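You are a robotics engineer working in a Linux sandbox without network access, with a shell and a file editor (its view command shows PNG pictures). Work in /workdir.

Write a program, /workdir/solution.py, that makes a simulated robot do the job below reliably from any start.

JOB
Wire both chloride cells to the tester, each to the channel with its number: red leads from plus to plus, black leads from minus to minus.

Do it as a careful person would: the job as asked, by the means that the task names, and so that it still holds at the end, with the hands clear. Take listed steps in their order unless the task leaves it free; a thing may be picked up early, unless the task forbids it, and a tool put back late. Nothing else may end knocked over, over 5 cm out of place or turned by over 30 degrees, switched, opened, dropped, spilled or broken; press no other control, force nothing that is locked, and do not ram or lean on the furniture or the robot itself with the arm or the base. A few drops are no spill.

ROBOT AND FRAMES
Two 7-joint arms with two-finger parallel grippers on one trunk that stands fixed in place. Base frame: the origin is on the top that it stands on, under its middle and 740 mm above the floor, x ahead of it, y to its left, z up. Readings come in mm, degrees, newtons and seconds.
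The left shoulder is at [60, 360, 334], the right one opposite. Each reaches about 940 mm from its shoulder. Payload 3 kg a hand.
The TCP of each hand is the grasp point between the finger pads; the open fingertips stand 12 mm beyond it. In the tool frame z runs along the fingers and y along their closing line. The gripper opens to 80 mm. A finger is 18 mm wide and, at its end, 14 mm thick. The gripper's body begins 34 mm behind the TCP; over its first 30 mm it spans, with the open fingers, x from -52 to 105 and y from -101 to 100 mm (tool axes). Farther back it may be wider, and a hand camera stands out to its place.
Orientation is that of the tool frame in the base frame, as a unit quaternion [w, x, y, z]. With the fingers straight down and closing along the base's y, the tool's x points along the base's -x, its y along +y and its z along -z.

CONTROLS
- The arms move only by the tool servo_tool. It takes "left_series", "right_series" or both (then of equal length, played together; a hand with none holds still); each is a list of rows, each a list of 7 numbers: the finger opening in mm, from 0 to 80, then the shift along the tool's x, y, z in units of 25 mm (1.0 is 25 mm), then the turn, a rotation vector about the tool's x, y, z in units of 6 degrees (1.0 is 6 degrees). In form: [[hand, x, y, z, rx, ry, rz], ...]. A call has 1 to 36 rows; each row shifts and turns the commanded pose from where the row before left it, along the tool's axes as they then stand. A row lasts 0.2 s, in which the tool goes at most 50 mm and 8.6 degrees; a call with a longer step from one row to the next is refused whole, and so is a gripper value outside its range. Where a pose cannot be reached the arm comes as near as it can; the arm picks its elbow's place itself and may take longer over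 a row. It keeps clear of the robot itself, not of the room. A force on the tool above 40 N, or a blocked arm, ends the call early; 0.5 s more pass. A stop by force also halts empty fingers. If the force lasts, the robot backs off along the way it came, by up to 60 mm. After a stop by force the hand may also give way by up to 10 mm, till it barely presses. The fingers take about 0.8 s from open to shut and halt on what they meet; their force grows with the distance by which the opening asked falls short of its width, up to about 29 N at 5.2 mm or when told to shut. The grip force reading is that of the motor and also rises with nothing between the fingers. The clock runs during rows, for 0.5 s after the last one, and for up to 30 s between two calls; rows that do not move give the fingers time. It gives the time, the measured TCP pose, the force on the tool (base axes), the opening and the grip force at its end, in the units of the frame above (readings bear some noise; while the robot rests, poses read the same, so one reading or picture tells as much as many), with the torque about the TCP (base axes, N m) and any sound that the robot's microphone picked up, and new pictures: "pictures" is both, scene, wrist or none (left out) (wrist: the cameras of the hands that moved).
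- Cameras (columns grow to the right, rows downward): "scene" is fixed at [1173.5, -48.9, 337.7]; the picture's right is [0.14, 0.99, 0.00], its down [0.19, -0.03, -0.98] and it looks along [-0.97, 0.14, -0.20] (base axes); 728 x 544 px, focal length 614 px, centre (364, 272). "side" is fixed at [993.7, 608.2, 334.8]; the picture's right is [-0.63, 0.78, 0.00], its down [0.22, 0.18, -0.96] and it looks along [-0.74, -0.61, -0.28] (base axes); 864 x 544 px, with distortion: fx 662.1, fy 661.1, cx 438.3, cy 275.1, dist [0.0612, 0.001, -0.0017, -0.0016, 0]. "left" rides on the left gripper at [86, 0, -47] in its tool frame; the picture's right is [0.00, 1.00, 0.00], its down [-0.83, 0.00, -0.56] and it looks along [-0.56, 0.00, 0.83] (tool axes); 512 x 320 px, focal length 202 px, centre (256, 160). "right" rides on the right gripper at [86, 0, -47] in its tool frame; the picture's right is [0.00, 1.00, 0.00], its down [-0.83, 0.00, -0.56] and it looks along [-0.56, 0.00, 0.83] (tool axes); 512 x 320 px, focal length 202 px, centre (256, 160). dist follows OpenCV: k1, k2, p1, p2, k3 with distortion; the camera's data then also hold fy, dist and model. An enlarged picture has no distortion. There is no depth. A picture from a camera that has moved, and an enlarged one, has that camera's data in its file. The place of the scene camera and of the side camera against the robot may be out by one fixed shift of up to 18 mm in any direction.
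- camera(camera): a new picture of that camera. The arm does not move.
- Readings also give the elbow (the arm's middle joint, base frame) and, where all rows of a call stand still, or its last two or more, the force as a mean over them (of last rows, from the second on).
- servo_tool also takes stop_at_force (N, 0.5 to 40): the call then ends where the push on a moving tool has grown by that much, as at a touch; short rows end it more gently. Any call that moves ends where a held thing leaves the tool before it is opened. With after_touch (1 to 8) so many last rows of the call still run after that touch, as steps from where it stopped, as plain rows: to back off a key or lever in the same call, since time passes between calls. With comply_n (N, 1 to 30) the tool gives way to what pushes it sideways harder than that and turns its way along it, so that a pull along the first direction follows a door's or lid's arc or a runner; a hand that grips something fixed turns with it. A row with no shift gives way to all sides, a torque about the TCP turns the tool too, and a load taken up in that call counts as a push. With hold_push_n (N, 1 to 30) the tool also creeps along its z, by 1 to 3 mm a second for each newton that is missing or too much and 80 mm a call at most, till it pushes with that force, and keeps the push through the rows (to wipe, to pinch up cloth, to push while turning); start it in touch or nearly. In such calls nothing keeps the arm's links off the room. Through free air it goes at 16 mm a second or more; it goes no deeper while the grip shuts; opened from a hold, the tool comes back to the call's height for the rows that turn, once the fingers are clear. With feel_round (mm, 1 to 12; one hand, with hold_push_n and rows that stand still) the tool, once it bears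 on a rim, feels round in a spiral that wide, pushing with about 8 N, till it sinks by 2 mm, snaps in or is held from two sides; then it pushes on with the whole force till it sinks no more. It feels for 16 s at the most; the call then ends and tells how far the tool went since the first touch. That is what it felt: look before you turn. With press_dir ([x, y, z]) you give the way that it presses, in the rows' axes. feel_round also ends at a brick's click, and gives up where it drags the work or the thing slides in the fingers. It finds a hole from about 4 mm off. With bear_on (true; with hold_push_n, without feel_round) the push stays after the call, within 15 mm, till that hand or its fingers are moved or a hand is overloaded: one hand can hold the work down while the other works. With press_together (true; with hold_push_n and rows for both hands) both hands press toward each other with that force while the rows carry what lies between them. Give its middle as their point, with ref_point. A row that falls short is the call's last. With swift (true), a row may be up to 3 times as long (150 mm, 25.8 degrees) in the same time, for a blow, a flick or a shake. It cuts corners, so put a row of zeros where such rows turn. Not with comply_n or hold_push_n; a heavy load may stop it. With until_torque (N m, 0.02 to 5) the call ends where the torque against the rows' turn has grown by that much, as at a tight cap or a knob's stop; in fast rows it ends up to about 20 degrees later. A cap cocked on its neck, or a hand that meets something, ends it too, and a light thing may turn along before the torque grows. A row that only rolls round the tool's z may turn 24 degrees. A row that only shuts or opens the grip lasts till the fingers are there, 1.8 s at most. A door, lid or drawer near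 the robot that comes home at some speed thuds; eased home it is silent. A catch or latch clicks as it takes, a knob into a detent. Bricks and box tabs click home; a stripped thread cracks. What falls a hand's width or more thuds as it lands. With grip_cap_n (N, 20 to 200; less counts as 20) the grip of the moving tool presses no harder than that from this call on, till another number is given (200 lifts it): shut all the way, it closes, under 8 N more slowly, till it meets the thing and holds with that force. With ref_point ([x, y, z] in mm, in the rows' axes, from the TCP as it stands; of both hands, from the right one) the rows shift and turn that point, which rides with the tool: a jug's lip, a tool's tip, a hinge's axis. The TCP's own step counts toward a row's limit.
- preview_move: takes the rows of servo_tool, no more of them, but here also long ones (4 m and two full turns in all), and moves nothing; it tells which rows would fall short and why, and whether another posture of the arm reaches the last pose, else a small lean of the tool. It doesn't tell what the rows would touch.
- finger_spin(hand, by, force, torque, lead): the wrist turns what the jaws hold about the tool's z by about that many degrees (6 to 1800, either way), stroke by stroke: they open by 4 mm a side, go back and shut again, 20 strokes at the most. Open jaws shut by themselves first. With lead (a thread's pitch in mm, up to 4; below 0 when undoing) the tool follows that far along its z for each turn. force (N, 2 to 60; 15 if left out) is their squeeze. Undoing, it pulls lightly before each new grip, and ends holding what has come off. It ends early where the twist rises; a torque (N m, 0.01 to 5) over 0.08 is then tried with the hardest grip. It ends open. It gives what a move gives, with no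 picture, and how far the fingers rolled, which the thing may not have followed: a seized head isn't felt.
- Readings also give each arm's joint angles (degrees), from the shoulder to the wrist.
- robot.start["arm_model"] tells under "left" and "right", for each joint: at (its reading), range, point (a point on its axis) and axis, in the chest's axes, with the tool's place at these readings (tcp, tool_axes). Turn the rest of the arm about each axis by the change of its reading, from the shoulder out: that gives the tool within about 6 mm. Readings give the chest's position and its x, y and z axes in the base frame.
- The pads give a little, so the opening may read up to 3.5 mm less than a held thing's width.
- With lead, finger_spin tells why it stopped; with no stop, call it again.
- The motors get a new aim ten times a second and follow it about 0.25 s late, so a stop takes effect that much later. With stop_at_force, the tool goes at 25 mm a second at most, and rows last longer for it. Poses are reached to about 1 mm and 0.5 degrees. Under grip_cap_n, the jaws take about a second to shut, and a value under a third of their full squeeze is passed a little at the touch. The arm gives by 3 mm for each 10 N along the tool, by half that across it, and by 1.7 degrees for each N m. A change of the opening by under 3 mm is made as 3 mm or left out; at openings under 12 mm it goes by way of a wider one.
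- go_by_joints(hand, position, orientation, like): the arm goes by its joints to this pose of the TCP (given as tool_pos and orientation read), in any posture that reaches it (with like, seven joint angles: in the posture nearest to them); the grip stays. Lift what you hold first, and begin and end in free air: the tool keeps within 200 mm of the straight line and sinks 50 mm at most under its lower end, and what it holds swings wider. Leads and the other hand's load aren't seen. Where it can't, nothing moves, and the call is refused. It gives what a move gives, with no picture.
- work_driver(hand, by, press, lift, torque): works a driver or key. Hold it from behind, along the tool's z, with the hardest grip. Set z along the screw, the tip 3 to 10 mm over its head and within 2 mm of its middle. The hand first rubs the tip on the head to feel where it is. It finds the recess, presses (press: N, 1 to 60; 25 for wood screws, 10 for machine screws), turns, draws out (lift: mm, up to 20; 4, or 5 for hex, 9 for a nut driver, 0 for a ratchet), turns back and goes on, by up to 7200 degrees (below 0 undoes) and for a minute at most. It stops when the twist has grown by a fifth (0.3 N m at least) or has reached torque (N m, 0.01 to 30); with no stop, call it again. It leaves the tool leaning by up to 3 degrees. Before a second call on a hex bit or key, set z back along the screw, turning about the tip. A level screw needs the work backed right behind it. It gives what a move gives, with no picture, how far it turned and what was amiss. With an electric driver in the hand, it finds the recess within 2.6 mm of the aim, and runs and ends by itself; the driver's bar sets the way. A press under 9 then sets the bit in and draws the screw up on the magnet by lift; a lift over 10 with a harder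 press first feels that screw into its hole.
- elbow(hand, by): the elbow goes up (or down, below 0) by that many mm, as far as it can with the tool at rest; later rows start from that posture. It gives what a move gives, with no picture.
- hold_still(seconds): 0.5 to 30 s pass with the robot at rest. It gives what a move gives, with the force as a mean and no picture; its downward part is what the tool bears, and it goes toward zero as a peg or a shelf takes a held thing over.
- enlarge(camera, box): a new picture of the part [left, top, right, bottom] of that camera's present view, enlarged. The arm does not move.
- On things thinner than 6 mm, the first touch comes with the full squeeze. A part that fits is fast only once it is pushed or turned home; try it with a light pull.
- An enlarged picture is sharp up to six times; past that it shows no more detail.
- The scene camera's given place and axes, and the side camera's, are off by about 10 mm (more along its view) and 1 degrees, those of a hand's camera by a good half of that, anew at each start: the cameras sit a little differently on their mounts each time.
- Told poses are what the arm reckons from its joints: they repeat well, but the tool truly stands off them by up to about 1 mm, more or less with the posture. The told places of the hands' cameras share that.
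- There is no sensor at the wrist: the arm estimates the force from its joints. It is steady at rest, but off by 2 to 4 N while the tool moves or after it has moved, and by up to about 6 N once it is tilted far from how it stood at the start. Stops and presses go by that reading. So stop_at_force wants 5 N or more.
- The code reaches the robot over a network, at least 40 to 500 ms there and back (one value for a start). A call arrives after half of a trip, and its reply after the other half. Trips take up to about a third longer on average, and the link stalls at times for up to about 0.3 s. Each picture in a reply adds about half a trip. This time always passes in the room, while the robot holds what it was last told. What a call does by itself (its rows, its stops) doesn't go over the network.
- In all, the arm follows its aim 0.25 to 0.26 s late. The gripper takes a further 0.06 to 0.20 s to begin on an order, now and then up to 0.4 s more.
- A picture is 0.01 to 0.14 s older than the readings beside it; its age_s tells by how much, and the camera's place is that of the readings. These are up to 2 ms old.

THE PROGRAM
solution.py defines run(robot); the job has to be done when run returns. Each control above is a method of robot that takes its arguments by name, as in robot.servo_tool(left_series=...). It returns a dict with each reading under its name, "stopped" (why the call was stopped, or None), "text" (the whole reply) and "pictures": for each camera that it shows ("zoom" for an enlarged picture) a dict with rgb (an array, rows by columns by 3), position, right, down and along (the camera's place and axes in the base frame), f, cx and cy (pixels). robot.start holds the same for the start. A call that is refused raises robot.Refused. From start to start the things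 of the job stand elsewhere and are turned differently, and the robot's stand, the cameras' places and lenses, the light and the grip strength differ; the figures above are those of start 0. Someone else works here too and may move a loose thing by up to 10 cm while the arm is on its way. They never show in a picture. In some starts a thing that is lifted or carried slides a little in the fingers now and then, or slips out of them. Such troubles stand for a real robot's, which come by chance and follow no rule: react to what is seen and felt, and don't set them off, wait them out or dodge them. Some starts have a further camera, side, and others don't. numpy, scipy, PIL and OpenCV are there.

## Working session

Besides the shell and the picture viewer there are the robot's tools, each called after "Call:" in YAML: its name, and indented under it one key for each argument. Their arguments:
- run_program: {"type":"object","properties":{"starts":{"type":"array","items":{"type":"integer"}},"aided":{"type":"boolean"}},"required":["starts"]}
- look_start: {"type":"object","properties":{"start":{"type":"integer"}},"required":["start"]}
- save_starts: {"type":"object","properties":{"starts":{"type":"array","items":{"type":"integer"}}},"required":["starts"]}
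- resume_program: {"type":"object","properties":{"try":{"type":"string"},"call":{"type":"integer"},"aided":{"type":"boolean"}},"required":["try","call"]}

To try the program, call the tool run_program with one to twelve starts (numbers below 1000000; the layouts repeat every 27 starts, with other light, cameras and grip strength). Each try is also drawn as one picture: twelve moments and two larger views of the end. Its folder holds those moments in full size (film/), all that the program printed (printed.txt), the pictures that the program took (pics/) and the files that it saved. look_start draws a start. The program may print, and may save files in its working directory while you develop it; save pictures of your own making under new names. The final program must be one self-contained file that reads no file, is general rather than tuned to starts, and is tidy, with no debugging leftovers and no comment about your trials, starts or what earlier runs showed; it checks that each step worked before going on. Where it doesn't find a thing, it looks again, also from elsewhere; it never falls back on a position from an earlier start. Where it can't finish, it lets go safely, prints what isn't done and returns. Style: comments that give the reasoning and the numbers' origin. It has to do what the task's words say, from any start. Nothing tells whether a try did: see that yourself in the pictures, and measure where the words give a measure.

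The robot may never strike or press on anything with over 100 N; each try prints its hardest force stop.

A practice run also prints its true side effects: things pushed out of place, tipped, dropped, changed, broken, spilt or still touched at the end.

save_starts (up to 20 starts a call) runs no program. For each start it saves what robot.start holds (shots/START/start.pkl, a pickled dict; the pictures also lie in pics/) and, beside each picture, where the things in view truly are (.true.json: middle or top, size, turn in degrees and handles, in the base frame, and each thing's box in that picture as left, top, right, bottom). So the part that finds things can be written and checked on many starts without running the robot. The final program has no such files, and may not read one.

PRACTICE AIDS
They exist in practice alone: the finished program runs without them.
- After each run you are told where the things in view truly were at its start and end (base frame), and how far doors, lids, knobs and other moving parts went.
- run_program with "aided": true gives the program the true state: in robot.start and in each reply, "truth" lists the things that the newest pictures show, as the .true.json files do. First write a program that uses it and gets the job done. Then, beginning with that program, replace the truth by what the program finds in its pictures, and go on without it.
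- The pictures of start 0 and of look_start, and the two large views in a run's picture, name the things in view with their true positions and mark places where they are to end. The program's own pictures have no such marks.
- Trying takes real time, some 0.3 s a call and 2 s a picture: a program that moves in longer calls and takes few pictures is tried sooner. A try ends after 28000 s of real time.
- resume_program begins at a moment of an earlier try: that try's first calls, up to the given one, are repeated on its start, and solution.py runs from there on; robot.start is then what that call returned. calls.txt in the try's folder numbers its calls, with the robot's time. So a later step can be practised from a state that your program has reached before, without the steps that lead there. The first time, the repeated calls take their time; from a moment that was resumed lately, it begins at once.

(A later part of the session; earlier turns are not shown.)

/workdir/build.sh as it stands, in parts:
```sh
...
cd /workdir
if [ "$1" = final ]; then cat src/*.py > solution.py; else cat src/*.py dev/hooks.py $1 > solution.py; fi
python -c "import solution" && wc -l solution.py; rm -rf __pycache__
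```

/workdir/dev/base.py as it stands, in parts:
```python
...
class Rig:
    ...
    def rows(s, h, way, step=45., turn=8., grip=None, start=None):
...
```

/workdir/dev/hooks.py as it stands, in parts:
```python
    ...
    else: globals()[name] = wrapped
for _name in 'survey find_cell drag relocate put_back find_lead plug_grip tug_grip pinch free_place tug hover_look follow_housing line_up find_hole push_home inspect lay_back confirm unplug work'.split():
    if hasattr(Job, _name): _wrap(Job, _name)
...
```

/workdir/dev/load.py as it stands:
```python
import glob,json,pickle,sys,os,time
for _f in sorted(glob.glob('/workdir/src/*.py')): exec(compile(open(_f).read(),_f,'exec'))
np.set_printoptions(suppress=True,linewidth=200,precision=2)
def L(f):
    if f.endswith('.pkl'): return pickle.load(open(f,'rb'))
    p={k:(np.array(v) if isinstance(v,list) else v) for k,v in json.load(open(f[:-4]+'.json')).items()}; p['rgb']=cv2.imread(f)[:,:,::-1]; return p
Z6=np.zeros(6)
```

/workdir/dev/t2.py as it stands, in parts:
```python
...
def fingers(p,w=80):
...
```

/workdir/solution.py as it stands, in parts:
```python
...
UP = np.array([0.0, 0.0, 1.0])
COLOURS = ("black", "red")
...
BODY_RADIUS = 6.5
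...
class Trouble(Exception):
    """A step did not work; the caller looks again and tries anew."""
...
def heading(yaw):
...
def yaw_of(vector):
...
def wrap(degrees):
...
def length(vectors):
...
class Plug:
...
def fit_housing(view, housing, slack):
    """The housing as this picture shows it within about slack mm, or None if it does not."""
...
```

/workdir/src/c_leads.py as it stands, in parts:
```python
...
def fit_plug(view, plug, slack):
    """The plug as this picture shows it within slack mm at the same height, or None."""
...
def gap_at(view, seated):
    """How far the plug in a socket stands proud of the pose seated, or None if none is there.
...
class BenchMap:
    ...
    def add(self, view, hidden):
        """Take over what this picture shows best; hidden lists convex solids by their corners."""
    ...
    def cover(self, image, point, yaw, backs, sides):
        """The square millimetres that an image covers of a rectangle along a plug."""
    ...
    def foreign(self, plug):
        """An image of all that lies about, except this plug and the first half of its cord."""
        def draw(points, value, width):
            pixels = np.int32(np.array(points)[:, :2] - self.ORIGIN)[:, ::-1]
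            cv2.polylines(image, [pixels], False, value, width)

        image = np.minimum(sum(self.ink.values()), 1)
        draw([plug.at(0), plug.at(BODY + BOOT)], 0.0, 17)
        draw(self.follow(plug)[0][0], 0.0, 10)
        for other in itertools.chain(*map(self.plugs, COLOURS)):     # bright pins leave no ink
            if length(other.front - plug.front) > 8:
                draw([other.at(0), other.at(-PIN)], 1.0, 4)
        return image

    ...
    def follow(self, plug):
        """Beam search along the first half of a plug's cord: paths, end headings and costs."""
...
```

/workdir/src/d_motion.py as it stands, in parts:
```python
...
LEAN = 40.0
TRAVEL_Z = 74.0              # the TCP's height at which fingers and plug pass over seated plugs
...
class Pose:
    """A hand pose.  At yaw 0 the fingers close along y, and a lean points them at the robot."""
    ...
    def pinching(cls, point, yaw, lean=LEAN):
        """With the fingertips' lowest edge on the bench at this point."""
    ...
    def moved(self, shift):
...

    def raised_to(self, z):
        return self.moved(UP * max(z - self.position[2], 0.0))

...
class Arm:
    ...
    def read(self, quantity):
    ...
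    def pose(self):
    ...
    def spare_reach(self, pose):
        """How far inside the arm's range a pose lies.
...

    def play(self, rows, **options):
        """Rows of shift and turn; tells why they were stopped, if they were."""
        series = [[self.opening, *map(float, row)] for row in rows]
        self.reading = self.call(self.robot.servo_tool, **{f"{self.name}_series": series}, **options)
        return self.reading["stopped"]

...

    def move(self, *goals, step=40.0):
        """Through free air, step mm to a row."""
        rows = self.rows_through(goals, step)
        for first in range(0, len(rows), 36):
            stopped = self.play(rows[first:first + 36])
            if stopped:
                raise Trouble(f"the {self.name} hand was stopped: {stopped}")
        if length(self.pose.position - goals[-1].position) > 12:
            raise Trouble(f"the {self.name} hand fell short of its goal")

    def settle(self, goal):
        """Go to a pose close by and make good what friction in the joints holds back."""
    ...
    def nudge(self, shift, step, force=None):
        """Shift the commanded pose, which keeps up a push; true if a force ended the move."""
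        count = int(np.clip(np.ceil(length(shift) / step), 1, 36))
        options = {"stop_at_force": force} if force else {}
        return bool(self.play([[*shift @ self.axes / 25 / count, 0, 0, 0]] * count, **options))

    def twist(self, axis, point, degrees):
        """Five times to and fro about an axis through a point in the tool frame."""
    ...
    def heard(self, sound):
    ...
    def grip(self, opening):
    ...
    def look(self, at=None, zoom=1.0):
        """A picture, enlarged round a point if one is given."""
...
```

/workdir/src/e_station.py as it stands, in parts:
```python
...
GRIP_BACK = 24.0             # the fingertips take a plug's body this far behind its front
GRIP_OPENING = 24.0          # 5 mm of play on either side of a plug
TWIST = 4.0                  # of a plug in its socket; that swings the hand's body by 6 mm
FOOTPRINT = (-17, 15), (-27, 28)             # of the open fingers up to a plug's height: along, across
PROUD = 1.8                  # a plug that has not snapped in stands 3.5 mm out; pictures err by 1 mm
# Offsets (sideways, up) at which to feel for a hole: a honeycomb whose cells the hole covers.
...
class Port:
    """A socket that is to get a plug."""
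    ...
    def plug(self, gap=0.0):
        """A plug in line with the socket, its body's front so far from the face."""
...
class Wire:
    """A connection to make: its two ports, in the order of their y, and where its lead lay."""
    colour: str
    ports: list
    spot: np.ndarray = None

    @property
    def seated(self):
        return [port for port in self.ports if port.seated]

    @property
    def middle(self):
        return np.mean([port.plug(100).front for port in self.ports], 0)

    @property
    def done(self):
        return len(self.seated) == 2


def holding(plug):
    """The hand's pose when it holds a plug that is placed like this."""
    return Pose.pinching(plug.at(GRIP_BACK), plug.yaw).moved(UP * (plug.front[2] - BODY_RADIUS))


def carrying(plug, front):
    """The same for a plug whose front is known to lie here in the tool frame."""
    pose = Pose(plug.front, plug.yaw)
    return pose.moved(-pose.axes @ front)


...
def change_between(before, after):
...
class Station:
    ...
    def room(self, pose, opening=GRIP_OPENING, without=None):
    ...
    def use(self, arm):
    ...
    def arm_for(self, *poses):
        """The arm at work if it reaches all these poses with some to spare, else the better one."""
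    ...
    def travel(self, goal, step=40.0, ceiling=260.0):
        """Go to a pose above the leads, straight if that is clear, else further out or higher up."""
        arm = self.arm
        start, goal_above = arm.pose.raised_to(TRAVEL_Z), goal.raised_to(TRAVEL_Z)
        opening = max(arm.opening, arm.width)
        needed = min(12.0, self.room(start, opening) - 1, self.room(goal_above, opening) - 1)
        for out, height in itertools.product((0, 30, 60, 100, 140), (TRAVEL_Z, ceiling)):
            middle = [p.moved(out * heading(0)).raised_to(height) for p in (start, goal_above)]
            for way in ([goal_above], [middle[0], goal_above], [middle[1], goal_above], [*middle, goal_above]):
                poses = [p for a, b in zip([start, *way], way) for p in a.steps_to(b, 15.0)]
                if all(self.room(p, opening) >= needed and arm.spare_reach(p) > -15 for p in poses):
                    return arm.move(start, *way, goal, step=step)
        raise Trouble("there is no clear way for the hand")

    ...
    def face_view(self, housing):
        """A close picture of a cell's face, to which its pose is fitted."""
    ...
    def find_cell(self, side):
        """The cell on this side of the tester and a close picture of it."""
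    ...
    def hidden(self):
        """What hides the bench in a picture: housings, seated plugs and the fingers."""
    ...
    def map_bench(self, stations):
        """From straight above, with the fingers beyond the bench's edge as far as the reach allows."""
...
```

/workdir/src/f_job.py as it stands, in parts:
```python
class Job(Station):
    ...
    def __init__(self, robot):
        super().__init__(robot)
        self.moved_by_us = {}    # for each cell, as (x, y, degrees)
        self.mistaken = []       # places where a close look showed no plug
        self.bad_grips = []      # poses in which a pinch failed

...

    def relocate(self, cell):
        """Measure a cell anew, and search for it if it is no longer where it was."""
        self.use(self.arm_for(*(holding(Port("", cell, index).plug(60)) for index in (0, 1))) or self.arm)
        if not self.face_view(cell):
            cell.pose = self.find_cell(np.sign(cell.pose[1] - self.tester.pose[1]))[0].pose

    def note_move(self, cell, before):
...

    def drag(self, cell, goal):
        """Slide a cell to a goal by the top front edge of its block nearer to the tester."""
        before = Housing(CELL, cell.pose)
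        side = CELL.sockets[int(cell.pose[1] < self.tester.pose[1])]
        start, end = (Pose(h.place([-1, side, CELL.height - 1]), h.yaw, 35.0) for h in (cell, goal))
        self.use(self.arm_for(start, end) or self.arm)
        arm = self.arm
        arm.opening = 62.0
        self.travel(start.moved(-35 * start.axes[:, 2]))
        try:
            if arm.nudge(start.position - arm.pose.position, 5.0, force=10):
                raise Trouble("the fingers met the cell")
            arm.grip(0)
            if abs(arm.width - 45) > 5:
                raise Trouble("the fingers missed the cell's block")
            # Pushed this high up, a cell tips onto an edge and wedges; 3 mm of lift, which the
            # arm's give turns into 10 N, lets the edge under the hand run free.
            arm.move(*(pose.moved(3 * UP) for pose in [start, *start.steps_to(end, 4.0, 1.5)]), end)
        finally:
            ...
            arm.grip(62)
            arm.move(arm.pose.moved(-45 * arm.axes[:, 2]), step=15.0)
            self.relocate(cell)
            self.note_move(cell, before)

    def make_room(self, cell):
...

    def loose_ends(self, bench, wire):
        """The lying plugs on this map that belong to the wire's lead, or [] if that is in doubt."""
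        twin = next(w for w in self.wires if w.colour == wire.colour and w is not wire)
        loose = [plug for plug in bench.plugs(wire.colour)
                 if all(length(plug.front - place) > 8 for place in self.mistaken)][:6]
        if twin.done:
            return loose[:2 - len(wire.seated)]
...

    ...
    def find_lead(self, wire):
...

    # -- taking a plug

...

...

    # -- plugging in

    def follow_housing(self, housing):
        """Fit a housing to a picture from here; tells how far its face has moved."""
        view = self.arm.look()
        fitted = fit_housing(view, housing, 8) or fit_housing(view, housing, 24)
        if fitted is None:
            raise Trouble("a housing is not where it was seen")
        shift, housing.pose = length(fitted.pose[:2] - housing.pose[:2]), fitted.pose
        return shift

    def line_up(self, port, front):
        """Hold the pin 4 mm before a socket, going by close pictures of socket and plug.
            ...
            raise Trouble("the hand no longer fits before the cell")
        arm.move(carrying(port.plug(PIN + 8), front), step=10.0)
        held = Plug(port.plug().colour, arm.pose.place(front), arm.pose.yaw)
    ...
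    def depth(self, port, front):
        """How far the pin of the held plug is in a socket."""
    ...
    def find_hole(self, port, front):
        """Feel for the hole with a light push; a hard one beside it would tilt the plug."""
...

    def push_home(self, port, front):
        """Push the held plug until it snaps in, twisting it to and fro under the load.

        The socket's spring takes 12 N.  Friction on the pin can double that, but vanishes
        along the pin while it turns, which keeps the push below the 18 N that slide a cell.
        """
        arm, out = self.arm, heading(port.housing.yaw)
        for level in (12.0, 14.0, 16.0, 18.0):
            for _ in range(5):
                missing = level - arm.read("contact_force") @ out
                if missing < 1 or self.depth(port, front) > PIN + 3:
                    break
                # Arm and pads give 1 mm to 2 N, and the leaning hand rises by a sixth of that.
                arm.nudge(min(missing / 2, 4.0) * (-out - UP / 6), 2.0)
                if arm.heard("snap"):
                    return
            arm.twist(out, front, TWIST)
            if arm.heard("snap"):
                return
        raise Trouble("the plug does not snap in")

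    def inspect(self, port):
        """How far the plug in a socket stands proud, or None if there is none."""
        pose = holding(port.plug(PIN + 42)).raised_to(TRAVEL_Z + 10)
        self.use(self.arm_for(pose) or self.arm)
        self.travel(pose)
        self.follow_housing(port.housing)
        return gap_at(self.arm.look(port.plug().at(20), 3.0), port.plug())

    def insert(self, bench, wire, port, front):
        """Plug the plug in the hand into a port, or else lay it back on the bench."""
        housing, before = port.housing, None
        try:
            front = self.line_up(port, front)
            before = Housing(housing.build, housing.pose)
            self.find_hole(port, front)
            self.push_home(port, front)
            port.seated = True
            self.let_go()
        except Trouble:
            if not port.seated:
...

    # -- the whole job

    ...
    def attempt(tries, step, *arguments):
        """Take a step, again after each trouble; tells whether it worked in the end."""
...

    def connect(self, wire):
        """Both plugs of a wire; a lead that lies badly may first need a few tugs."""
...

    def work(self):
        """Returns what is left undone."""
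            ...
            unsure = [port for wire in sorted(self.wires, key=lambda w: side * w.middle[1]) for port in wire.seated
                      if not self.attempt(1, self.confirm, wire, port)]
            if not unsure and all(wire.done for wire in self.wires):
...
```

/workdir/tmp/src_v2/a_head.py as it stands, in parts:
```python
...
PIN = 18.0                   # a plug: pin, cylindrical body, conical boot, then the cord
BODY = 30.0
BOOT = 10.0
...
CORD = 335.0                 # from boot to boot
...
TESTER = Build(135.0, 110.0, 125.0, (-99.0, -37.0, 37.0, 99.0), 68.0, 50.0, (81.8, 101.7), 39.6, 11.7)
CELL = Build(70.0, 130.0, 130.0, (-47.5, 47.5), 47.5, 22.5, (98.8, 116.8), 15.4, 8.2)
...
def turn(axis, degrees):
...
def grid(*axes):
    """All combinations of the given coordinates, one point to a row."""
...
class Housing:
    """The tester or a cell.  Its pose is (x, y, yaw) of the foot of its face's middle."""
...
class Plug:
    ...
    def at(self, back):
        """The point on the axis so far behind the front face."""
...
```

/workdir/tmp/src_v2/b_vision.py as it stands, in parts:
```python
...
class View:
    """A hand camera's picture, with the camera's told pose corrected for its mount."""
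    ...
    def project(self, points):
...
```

```bash
cd /workdir && python - <<'EOF'
def sub(path, old, new):
    s=open(path).read(); assert s.count(old)==1, (path, old, s.count(old)); open(path,'w').write(s.replace(old,new))
sub('src/e_station.py', '''    @property
    def done(self):
        return len(self.seated) == 2
''', '''    @property
    def done(self):
        return len(self.seated) == 2

    @property
    def cell(self):
        return next(port.housing for port in self.ports if port.housing.build is CELL)

    def beyond_loop(self, point):
        """How far a point lies outside the loop in which the cord lies once both plugs are in.

        The stiff cord forms two legs and a half circle, and loses 15 mm by sagging to the bench.
        """
        first, second = (port.plug().at(BODY + BOOT) for port in self.ports)
        axes = turn("z", self.cell.yaw / 2)
        radius = abs((second - first) @ axes[:, 1]) / 2
        out, aside, _ = (point - (first + second) / 2) @ axes
        return np.hypot(max(out - (CORD - np.pi * radius) / 2 + 15, 0), aside) - radius

    def spares(self, plug):
        """By how much the loop misses a lying plug and the fingers that come to take it."""
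        return min(self.beyond_loop(plug.at(-PIN)) - 20, self.beyond_loop(plug.at(GRIP_BACK)) - 38)
''')
EOF
cat > tmp/t_loop.py <<'EOF'
exec(open('dev/load.py').read())
ims=[]
for run in sorted(glob.glob('runs/019_start*'))[:12]:
    fs=sorted(glob.glob(run+'/v*map_bench.pkl'))
    f=fs[7] if len(ims)%2 else fs[-1]
    d=L(f); v=View(d,d['mount']); im=d['rgb'][:,:,::-1].copy()
    H=[Housing(TESTER if t else CELL,p) for t,p in d['housings']]
    for c in H[1:]:
        side=int(np.sign(c.pose[1]-H[0].pose[1]))
        w=Wire('black',[Port('',c,0),Port('',H[0],1+side)])
        G=grid(np.arange(340,560,2.),np.arange(-300,300,2.)+w.middle[1],[10])
        for g in G:
            if abs(w.beyond_loop(g))<0.7: cv2.circle(im,tuple(np.int32(v.project(g))),1,(0,255,0),-1)
    ims.append(im[:260,40:-40])
cv2.imwrite('tmp/v.png',np.vstack([np.hstack(ims[i:i+3]) for i in range(0,12,3)]))
EOF
python tmp/t_loop.py
```

```text
(no output)
```

View /workdir/tmp/v.png

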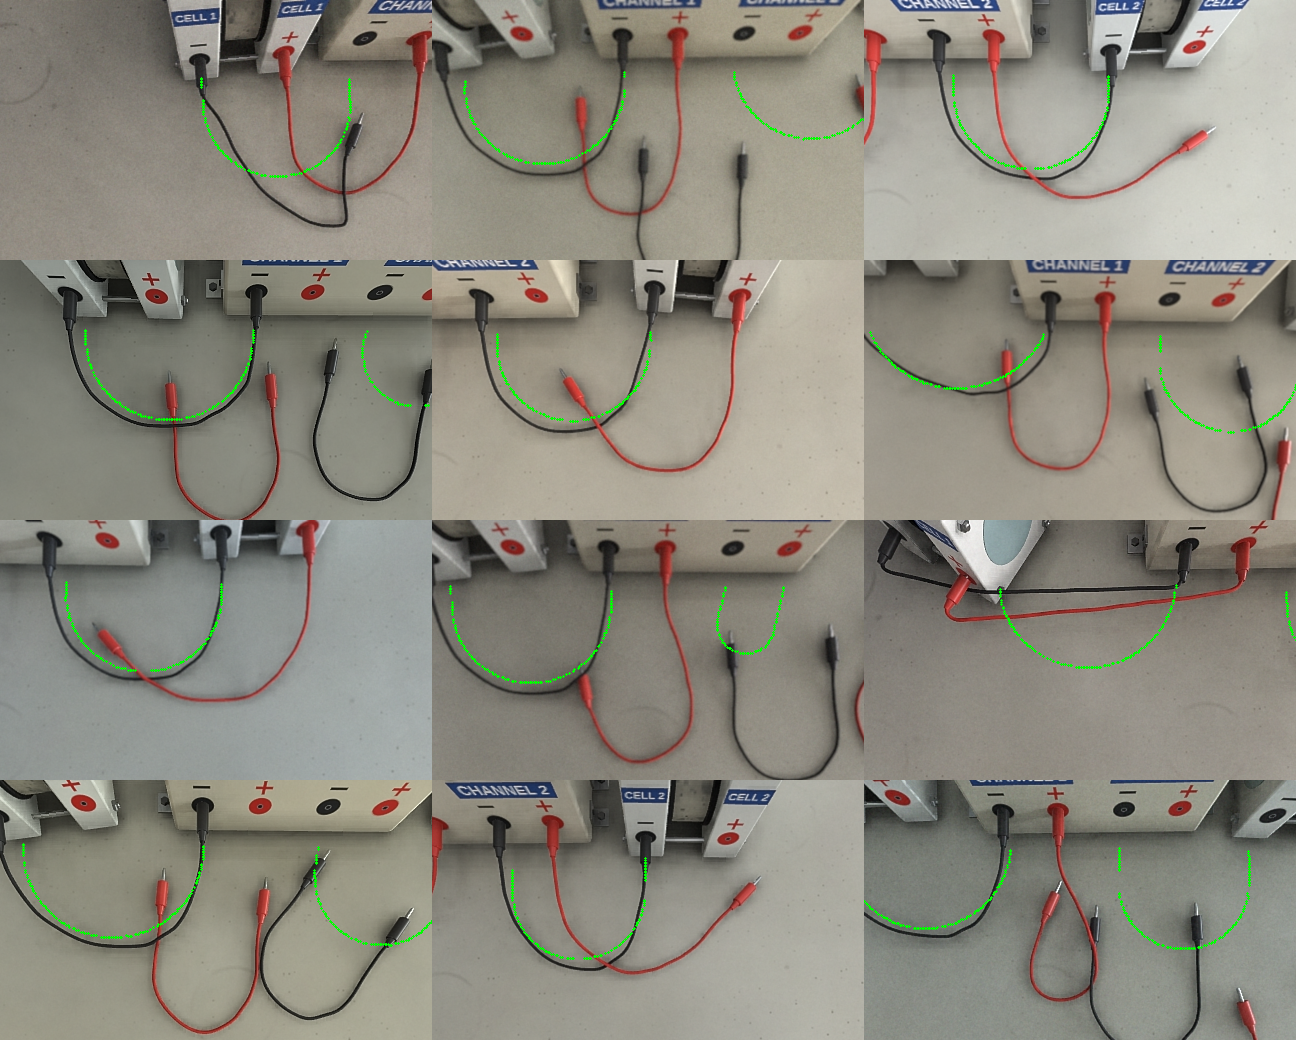

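```bash
cd /workdir && python - <<'EOF'
def sub(path, old, new):
    s=open(path).read(); assert s.count(old)==1, (path, old, s.count(old)); open(path,'w').write(s.replace(old,new))
def between(path, a, b, new):
    s=open(path).read(); i=s.index(a); j=s.index(b,i); open(path,'w').write(s[:i]+new+s[j:])
E='src/e_station.py'; D='src/d_motion.py'; C='src/c_leads.py'; J='src/f_job.py'
sub(E,'and loses 15 mm by sagging','and loses 7 mm by sagging'); sub(E,'/ 2 + 15, 0)','/ 2 + 7, 0)')
sub(E,'return arm.move(start, *way, goal, step=step)','return arm.move(start, *way, goal, step=step, force=SNAG if arm.opening == 0 else None)')
sub(E,'PROUD = 1.8 ','SNAG = 13.0                  # a carried lead may pull this hard; 18 N would drag a cell along\nPROUD = 1.8 ')
sub(D,'''    def raised_to(self, z):''','''    def backed(self, distance):
        """Drawn back along the fingers."""
        return self.moved(-distance * self.axes[:, 2])

    def raised_to(self, z):''')
sub(D,'''    def play(self, rows, **options):
        """Rows of shift and turn; tells why they were stopped, if they were."""
''','''    def play(self, rows, force=None, **options):
        """Rows of shift and turn, ended by a rise in force; tells why they were stopped, if they were."""
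        if force:
            options["stop_at_force"] = force
''')
sub(D,'def move(self, *goals, step=40.0):','def move(self, *goals, step=40.0, force=None):')
sub(D,'self.play(rows[first:first + 36])','self.play(rows[first:first + 36], force)')
sub(D,'''        options = {"stop_at_force": force} if force else {}
''','')
sub(D,'* count, **options))','* count, force))')
sub(C,'''        draw([plug.at(0), plug.at(BODY + BOOT)], 0.0, 17)
''','''        draw([plug.at(-PIN), plug.at(0)], 0.0, 6)
        draw([plug.at(0), plug.at(BODY + BOOT)], 0.0, 17)
''')
sub(J,'start.moved(-35 * start.axes[:, 2])','start.backed(35)')
sub(J,'arm.pose.moved(-45 * arm.axes[:, 2])','arm.pose.backed(45)')
between(J,'    # -- taking a plug','    # -- plugging in','''    def in_the_way(self, bench, wire):
        """Another lead's plug that the next plug of this wire would trap under its loop, and its wire."""
        for colour in COLOURS if wire.seated else ():
            owners = [w for w in self.wires if w.colour == colour and not w.done]
            for plug in self.lying(bench, colour)[:2 * len(owners)]:
                owner = min(owners, key=lambda w: length(w.spot - plug.front))
                if owner is not wire and wire.spares(plug) < 0:
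                    return plug, owner
        return None, None

    # -- taking a plug

    def can_pinch(self, pose):
        fresh = all(length(pose.position - bad.position) > 6 or abs(pose.yaw - bad.yaw) > 12 for bad in self.bad_grips)
        return (fresh and abs(pose.yaw) < 100 and self.arm_for(pose) is not None
                and min(map(self.room, (pose, pose.backed(40), pose.raised_to(TRAVEL_Z)))) > 4)

    def plug_grip(self, bench, plug):
        """The best pose in which to take a plug for plugging, if the fingers fit round it.

        The flat pads turn a plug into line as they close, so the hand may come askew.
        """
        foreign = bench.foreign(plug)
        # A cord across the pin would be lifted and slide back onto the fingers.
        if bench.cover(foreign, plug.front, plug.yaw, (-PIN - 5, 8), (-12, 13)) > 25:
            return None
        for skew, back in itertools.product((0, 10, -10, 20, -20, 30, -30), GRIP_BACK + np.array([0, -3, 2])):
            pose = Pose.pinching(plug.at(back), plug.yaw + skew)
            if bench.cover(foreign, plug.at(back), pose.yaw, *FOOTPRINT) < 20 and self.can_pinch(pose):
                return pose
        return None

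    def tug_grip(self, bench, plug):
        """Where to take a lead in order to move its plug.

        Near the plug is best, for there the stiff cord steers it, but never inside a loop,
        which would catch on the fingers.  Returns the pose, the distance from the plug's
        front, the hand's yaw against the lead's, and the pull that frees it of cords on top.
        """
        foreign, cord = bench.foreign(plug), bench.follow(plug)[0][0]
        places = [(back, plug.at(back), plug.yaw) for back in (-22, -12, -2, 8, 18, 26)]
        places += [(BODY + BOOT + k * bench.STEP, np.array([*cord[k], 0]), yaw_of(cord[k + 1] - cord[k - 1]))
                   for k in range(2, 32, 2)]
        grips, pull = [], 0.0
        for back, point, yaw in places:
            looped = any(wire.beyond_loop(point) < 10 for wire in self.wires if wire.done)
            for skew, flip, lean in itertools.product((0, 15, -15, 30, -30), (0, 180), (0.0, 20.0, LEAN)) if back > 0 else ():
                cost = (3 * bench.cover(foreign, point, yaw + skew, *FOOTPRINT) + abs(back - 18) + 300 * looped
                        + abs(skew) / 2 + flip / 9 + abs(lean - 20) / 4)
                grips.append((cost, Pose.pinching(point, wrap(yaw + skew + flip), lean), back, flip, pull * heading(yaw)))
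            if bench.cover(foreign, point, yaw, (-5, 6), (-12, 13)) > 15:
                pull = back + PIN + 20
        for _, pose, *grip in sorted(grips, key=lambda grip: grip[0]):
            if self.can_pinch(pose):
                return pose, *grip
        self.bad_grips.clear()
        raise Trouble("the fingers fit nowhere on the lead")

    def pinch(self, pose, widths):
        """Come down until the fingertips touch the bench, and close on something of these widths."""
        arm = self.arm
        arm.opening = GRIP_OPENING
        self.travel(pose.moved(10 * UP), step=25.0)
        touched = arm.nudge(pose.position - 6 * UP - arm.pose.position, 2.5, force=6)
        if touched and arm.pose.position[2] < pose.position[2] + 3:
            arm.grip(0)
            if widths[0] < arm.width < widths[1]:
                return
        self.bad_grips.append(pose)
        self.let_go()
        raise Trouble("the fingers did not get hold of the lead")

    def let_go(self):
        """Open and draw back along the fingers, so that a cord that lies on them slides off."""
        self.arm.grip(GRIP_OPENING)
        self.arm.move(self.arm.pose.backed(40), step=10.0)

    def free_place(self, bench, wire, near, back, yaw, lean):
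        """The hand's pose for laying a plug, facing the housings, in a clear place close to near.

        The hand holds the lead back mm from the plug's front and is to end at this yaw and lean.
        """
        places, ink = [], sum(bench.ink.values()) + 0.3 * (1 - bench.seen)
        loops = [w for w in self.wires if w.seated and w is not wire]
        for x, y in grid(np.arange(340, 540, 14), near[1] + np.arange(-224, 225, 14)):
            plug = Plug(wire.colour, np.array([x, y, BODY_RADIUS]), 0.0)
            span = max([length(port.plug().at(BODY + BOOT) - plug.at(BODY + BOOT)) for port in wire.seated], default=0)
            # The cord needs 90 mm for its two bends, and the bench ends at 590 mm.
            if span < CORD - 90 and x + back < 570:
                # When let go, a plug springs up to 25 mm aside.
                trapped = sum(max(25 - loop.spares(plug), 0) for loop in loops)
                cost = bench.cover(ink, plug.front, 0, (-20, 60), (-36, 37)) / 2 + length(plug.front[:2] - near[:2])
                places.append((cost + 10 * trapped, plug))
        for _, plug in sorted(places, key=lambda place: place[0]):
            pose = Pose.pinching(plug.at(back), yaw, lean)
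            if min(self.room(holding(plug)), self.room(pose)) > 25 and self.arm.spare_reach(pose) > 0:
                wire.spot = plug.front
                return pose
        raise Trouble("there is no free place for a plug")

    def set_down(self, pose):
        """Lay what the fingers hold on the bench, drawing it out straight, and let go."""
        arm = self.arm
        try:
            self.travel(pose.moved([-15, 0, 18]), step=20.0, ceiling=TRAVEL_Z)
            arm.nudge(pose.position + 2 * UP - arm.pose.position, 3.0, force=6)
        except Trouble:
            arm.nudge((pose.position[2] + 2 - arm.pose.position[2]) * UP, 3.0, force=6)
            raise
        finally:
            self.let_go()

    def tug(self, bench, wire, plug):
        """Move a plug that is covered, askew, hemmed in or in the way to where it can be taken."""
        pose, back, flip, pull = self.tug_grip(bench, plug)
        self.use(self.arm_for(pose))
        aim = min((port.plug().front[1] for port in wire.ports if not port.seated), key=lambda y: abs(y - plug.front[1]))
        near = np.array([np.clip(plug.front[0], 420, 470), np.clip(aim, plug.front[1] - 300, plug.front[1] + 300)])
        goal = self.free_place(bench, wire, near, back, np.sign(pose.yaw) * flip / 2, pose.lean)
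        shares = [k for k in (1.0, 0.7, 0.4) if self.can_pinch(pose.moved(k * pull))] if pull.any() else []
        self.pinch(pose, (2, 25))
        if shares:
            self.arm.nudge(shares[0] * pull + 5 * UP, 6.0, force=SNAG)
        self.set_down(goal)

    def hover_look(self, bench, plug):
        """A close look on the way to a plug, which may have been moved meanwhile.

        Returns the plug, and whether it shows clearly enough to take it for plugging.
        """
        arm = self.arm
        arm.opening = 80.0
        poses = [Pose.pinching(plug.at(GRIP_BACK), share * np.clip(plug.yaw, -60, 60), lean).moved(lift * UP)
                 for lift, lean in ((75, LEAN), (130, 30.0), (190, 30.0)) for share in (1, 0.5, 0)]
        pose = next((p for p in poses if self.room(p, arm.opening) > 10 and arm.spare_reach(p) > 0), None)
        if pose is None:
            return plug, False
        self.travel(pose)
        view = arm.look(plug.at(BODY / 2), 1.6)
        bench.add(view, self.hidden())
        for seen in bench.plugs(plug.colour):
            if length(seen.at(BODY / 2) - plug.at(BODY / 2)) < 15:
                fitted = fit_plug(view, seen, 4)
                return fitted or seen, bool(fitted) or seen.score > 0.9
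        self.mistaken.append(plug.front)
        raise Trouble("the plug is not where it was seen")

''')
sub(J,'''    def loose_ends(self, bench, wire):''','''    def lying(self, bench, colour):
        return [plug for plug in bench.plugs(colour) if all(length(plug.front - place) > 8 for place in self.mistaken)]

    def loose_ends(self, bench, wire):''')
sub(J,'''        loose = [plug for plug in bench.plugs(wire.colour)
                 if all(length(plug.front - place) > 8 for place in self.mistaken)][:6]
''','''        loose = self.lying(bench, wire.colour)[:6]
''')
sub(J,'arm.move(carrying(port.plug(PIN + 8), front), step=10.0)','arm.move(carrying(port.plug(PIN + 8), front), step=10.0, force=SNAG)')
between(J,'    def push_home(self','    # -- the whole job','''    def push_home(self, port, front):
        """Push the held plug, twisting it to and fro under the load; tells whether it snapped in.

        The socket's spring takes 12 N.  Friction on the pin can double that, but vanishes
        along the pin while it turns, which keeps the push below the 18 N that slide a cell.
        """
        arm, out = self.arm, heading(port.housing.yaw)
        for level in (12.0, 14.0, 16.0, 18.0):
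            for _ in range(5):
                missing = level - arm.read("contact_force") @ out
                if missing < 1 or self.depth(port, front) > PIN + 3:
                    break
                # Arm and pads give 1 mm to 2 N, and the leaning hand rises by a sixth of that.
                arm.nudge(min(missing / 2, 4.0) * (-out - UP / 6), 2.0)
                if arm.heard("snap"):
                    return True
            arm.twist(out, front, TWIST)
            if arm.heard("snap"):
                return True
        return False

    def draw_out(self, port, front):
        """Pull the held plug out of its socket if that takes less force than drags a cell along."""
        out = heading(port.housing.yaw)
        for _ in range(4):
            if not self.arm.nudge((self.depth(port, front) + 10) * out, 3.0, force=9):
                return True
            self.arm.twist(out, front, TWIST)
        return False

    def lay_back(self, bench, wire, port):
        """Put the plug in the hand on the bench, where it will settle for a new grip."""
        arm = self.arm
        arm.nudge(25 * heading(arm.pose.yaw), 4.0, force=SNAG)
        wire.spot = port.plug(110).front
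        try:
            place = self.free_place(bench, wire, wire.spot, GRIP_BACK, 0.0, LEAN)
        except Trouble:
            place = Pose.pinching(arm.pose.position + 40 * heading(arm.pose.yaw), arm.pose.yaw)
        self.set_down(place)

    def insert(self, bench, wire, port, front):
        """Put the plug in the hand into a port, or else lay it back on the bench."""
        try:
            front = self.line_up(port, front)
            self.pushed = port.housing, Housing(port.housing.build, port.housing.pose)
            self.find_hole(port, front)
            # From 11 mm on a pin stays in when let go, and goes home from a new grip.
            if not self.push_home(port, front) and self.depth(port, front) < 11 and self.draw_out(port, front):
                raise Trouble("the pin jams in the socket's mouth")
        except Trouble:
            self.lay_back(bench, wire, port)
            raise
        port.seated = True
        self.let_go()

    def inspect(self, port):
        """How far the plug in a socket stands proud, or None if there is none."""
        pose = holding(port.plug(PIN + 42)).raised_to(TRAVEL_Z + 10)
        self.use(self.arm_for(pose) or self.arm)
        self.arm.opening = GRIP_OPENING
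        self.travel(pose)
        self.follow_housing(port.housing)
        return gap_at(self.arm.look(port.plug().at(20), 3.0), port.plug())

    def push_again(self, port, gap):
        """Take a plug that stands proud where it is: the socket has set it straight."""
        arm, pose = self.arm, holding(port.plug(gap))
        self.pushed = port.housing, Housing(port.housing.build, port.housing.pose)
        self.travel(pose.moved(20 * UP), step=20.0)
        try:
            if arm.nudge(pose.position - arm.pose.position, 3.0, force=10):
                raise Trouble("the fingers met something at the socket")
            arm.settle(pose)
            arm.grip(0)
            if arm.width < PLUG_WIDTHS[0]:
                port.seated = False
                raise Trouble(f"there is no plug at {port.name}")
            self.push_home(port, (port.plug(gap).front - arm.pose.position) @ arm.axes)
        finally:
            self.let_go()

    def confirm(self, port):
        """See that a plug is home, and push it home if it is not."""
        for _ in range(4):
            gap = self.inspect(port)
            if gap is not None and gap < PROUD:
                return
            # Where the picture shows no plug, the fingers tell if there really is none.
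            self.push_again(port, gap or 0.0)
        raise Trouble(f"the plug at {port.name} does not go home")

    def plug_in(self, bench, wire, plugs):
        """One attempt at the next plug of a wire."""
        ports = [port for port in wire.ports if not port.seated]
        if len(plugs) == 2:      # keep their order, so that the cord gets no twist
            plugs.sort(key=lambda plug: plug.front[1])
            # The plug left lying is disturbed least if the two end about 150 mm apart,
            # and it should lie clear of the loops that are about to be closed.
            choices = sorted(zip(plugs, ports, plugs[::-1]), key=lambda c: (
                any(w.spares(c[2]) < 0 for w in self.wires if w.seated), abs(length(c[1].plug().front - c[2].front) - 150)))
        else:
            choices = [(plugs[0], min(ports, key=lambda port: length(port.plug().front - plugs[0].front)))]
        plug, port = max(choices, key=lambda c: self.plug_grip(bench, c[0]) is not None)[:2]
        arm = self.arm_for(taking(plug), holding(port.plug()), holding(port.plug(PIN + 42)))
        self.use(arm or self.arm_for(taking(plug)) or self.arm)
        plug, clear = self.hover_look(bench, plug)
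        pose = self.plug_grip(bench, plug) if clear and arm else None
        if pose is None or arm.spare_reach(pose) < -10:
            return self.tug(bench, wire, plug)
        self.pinch(pose, PLUG_WIDTHS)
        tips = pose.place([-9.0, 0, 12])
        front = tips + BODY_RADIUS * UP - length(tips[:2] - plug.front[:2]) * heading(pose.yaw)
        self.insert(bench, wire, port, (front - arm.pose.position) @ arm.axes)
        self.confirm(port)

''')
between(J,'    def connect(self','    def work(self','''    def advance(self, wire, may_wait=True):
        """One step toward connecting a wire.

        A closed loop hangs in the air and is fast at both ends.  A plug taken from under it
        would hook it over the fingers, so what it will cover is first plugged in or moved.
        """
        self.make_room(wire.cell)
        bench, plugs = self.find_lead(wire)
        plug, other = self.in_the_way(bench, wire) if wire.clearings < 6 else (None, None)
        if plug is None:
            return self.plug_in(bench, wire, plugs)
        wire.clearings += 1
        if may_wait and self.in_the_way(bench, other)[0] is None:
            return self.advance(other, may_wait=False)
        self.use(self.arm_for(taking(plug)) or self.arm)
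        self.tug(bench, other, self.hover_look(bench, plug)[0])

    def connect(self, wire):
        """Both plugs of a wire, beginning with a look at its cell, which may have been moved."""
        self.relocate(wire.cell)
        for _ in range(8):
            if not wire.done:
                self.advance(wire)
        if not wire.done:
            raise Trouble(f"the {wire.colour} lead does not come to lie well")

''')
sub(J,'self.attempt(1, self.confirm, wire, port)','self.attempt(1, self.confirm, port)')
sub(E,'''    spot: np.ndarray = None
''','''    spot: np.ndarray = None
    clearings: int = 0       # how often other plugs were taken out of its way
''')
sub(E,'''def carrying(plug, front):''','''def taking(plug):
    """Roughly the pose for taking a lying plug, to choose the arm by."""
    return holding(Plug(plug.colour, plug.front, np.clip(plug.yaw, -60, 60)))


def carrying(plug, front):''')
sub(E,'''TWIST = 4.0 ''','''PLUG_WIDTHS = (10.4, 13.6)   # the opening on a plug: its 13 mm, less the give of the pads
TWIST = 4.0 ''')
# moves of a cell by our own hands: noted at the next measurement
sub(J,'''        self.mistaken = [] ''','''        self.pushed = None       # the housing last touched, and a copy of it from before
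        self.mistaken = [] ''')
between(J,'    def relocate(self','    def drag(self','''    def touch(self, housing):
        """Call before pushing on a housing: its next measured move is then put down to us."""
        self.before_touch.setdefault(housing, Housing(housing.build, housing.pose))

    def measured(self, housing):
        if housing in self.before_touch and housing.build is CELL:
            change = change_between(self.before_touch.pop(housing), housing)
            self.moved_by_us[housing] = self.moved_by_us.get(housing, 0) + change

    def relocate(self, cell):
        """Measure a cell anew, and search for it if it is no longer where it was."""
        self.use(self.arm_for(*(holding(Port("", cell, index).plug(60)) for index in (0, 1))) or self.arm)
        if not self.face_view(cell):
            cell.pose = self.find_cell(np.sign(cell.pose[1] - self.tester.pose[1]))[0].pose
        self.measured(cell)

''')
sub(J,'''        self.pushed = None       # the housing last touched, and a copy of it from before
''','''        self.before_touch = {}
''')
s=open(J).read().replace('self.pushed = port.housing, Housing(port.housing.build, port.housing.pose)','self.touch(port.housing)'); open(J,'w').write(s)
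sub(J,'''        before = Housing(CELL, cell.pose)
        side''','''        self.touch(cell)
        side''')
sub(J,'''            self.note_move(cell, before)
''','')
between(J,'    def follow_housing(self','    def line_up(self','''    def follow_housing(self, housing):
        """Fit a housing to a picture from here."""
        view = self.arm.look()
        fitted = fit_housing(view, housing, 8) or fit_housing(view, housing, 24)
        if fitted is None:
            raise Trouble("a housing is not where it was seen")
        housing.pose = fitted.pose
        self.measured(housing)

''')
sub('dev/hooks.py', "lay_back confirm unplug work'", "lay_back confirm push_again draw_out in_the_way put_back work'")
sub('dev/hooks.py', "drag relocate put_back find_lead", "drag relocate find_lead")
EOF
./build.sh; python -m pyflakes solution.py 2>&1 | head
```

```text
1660 solution.py
python3.13: No module named pyflakes
```

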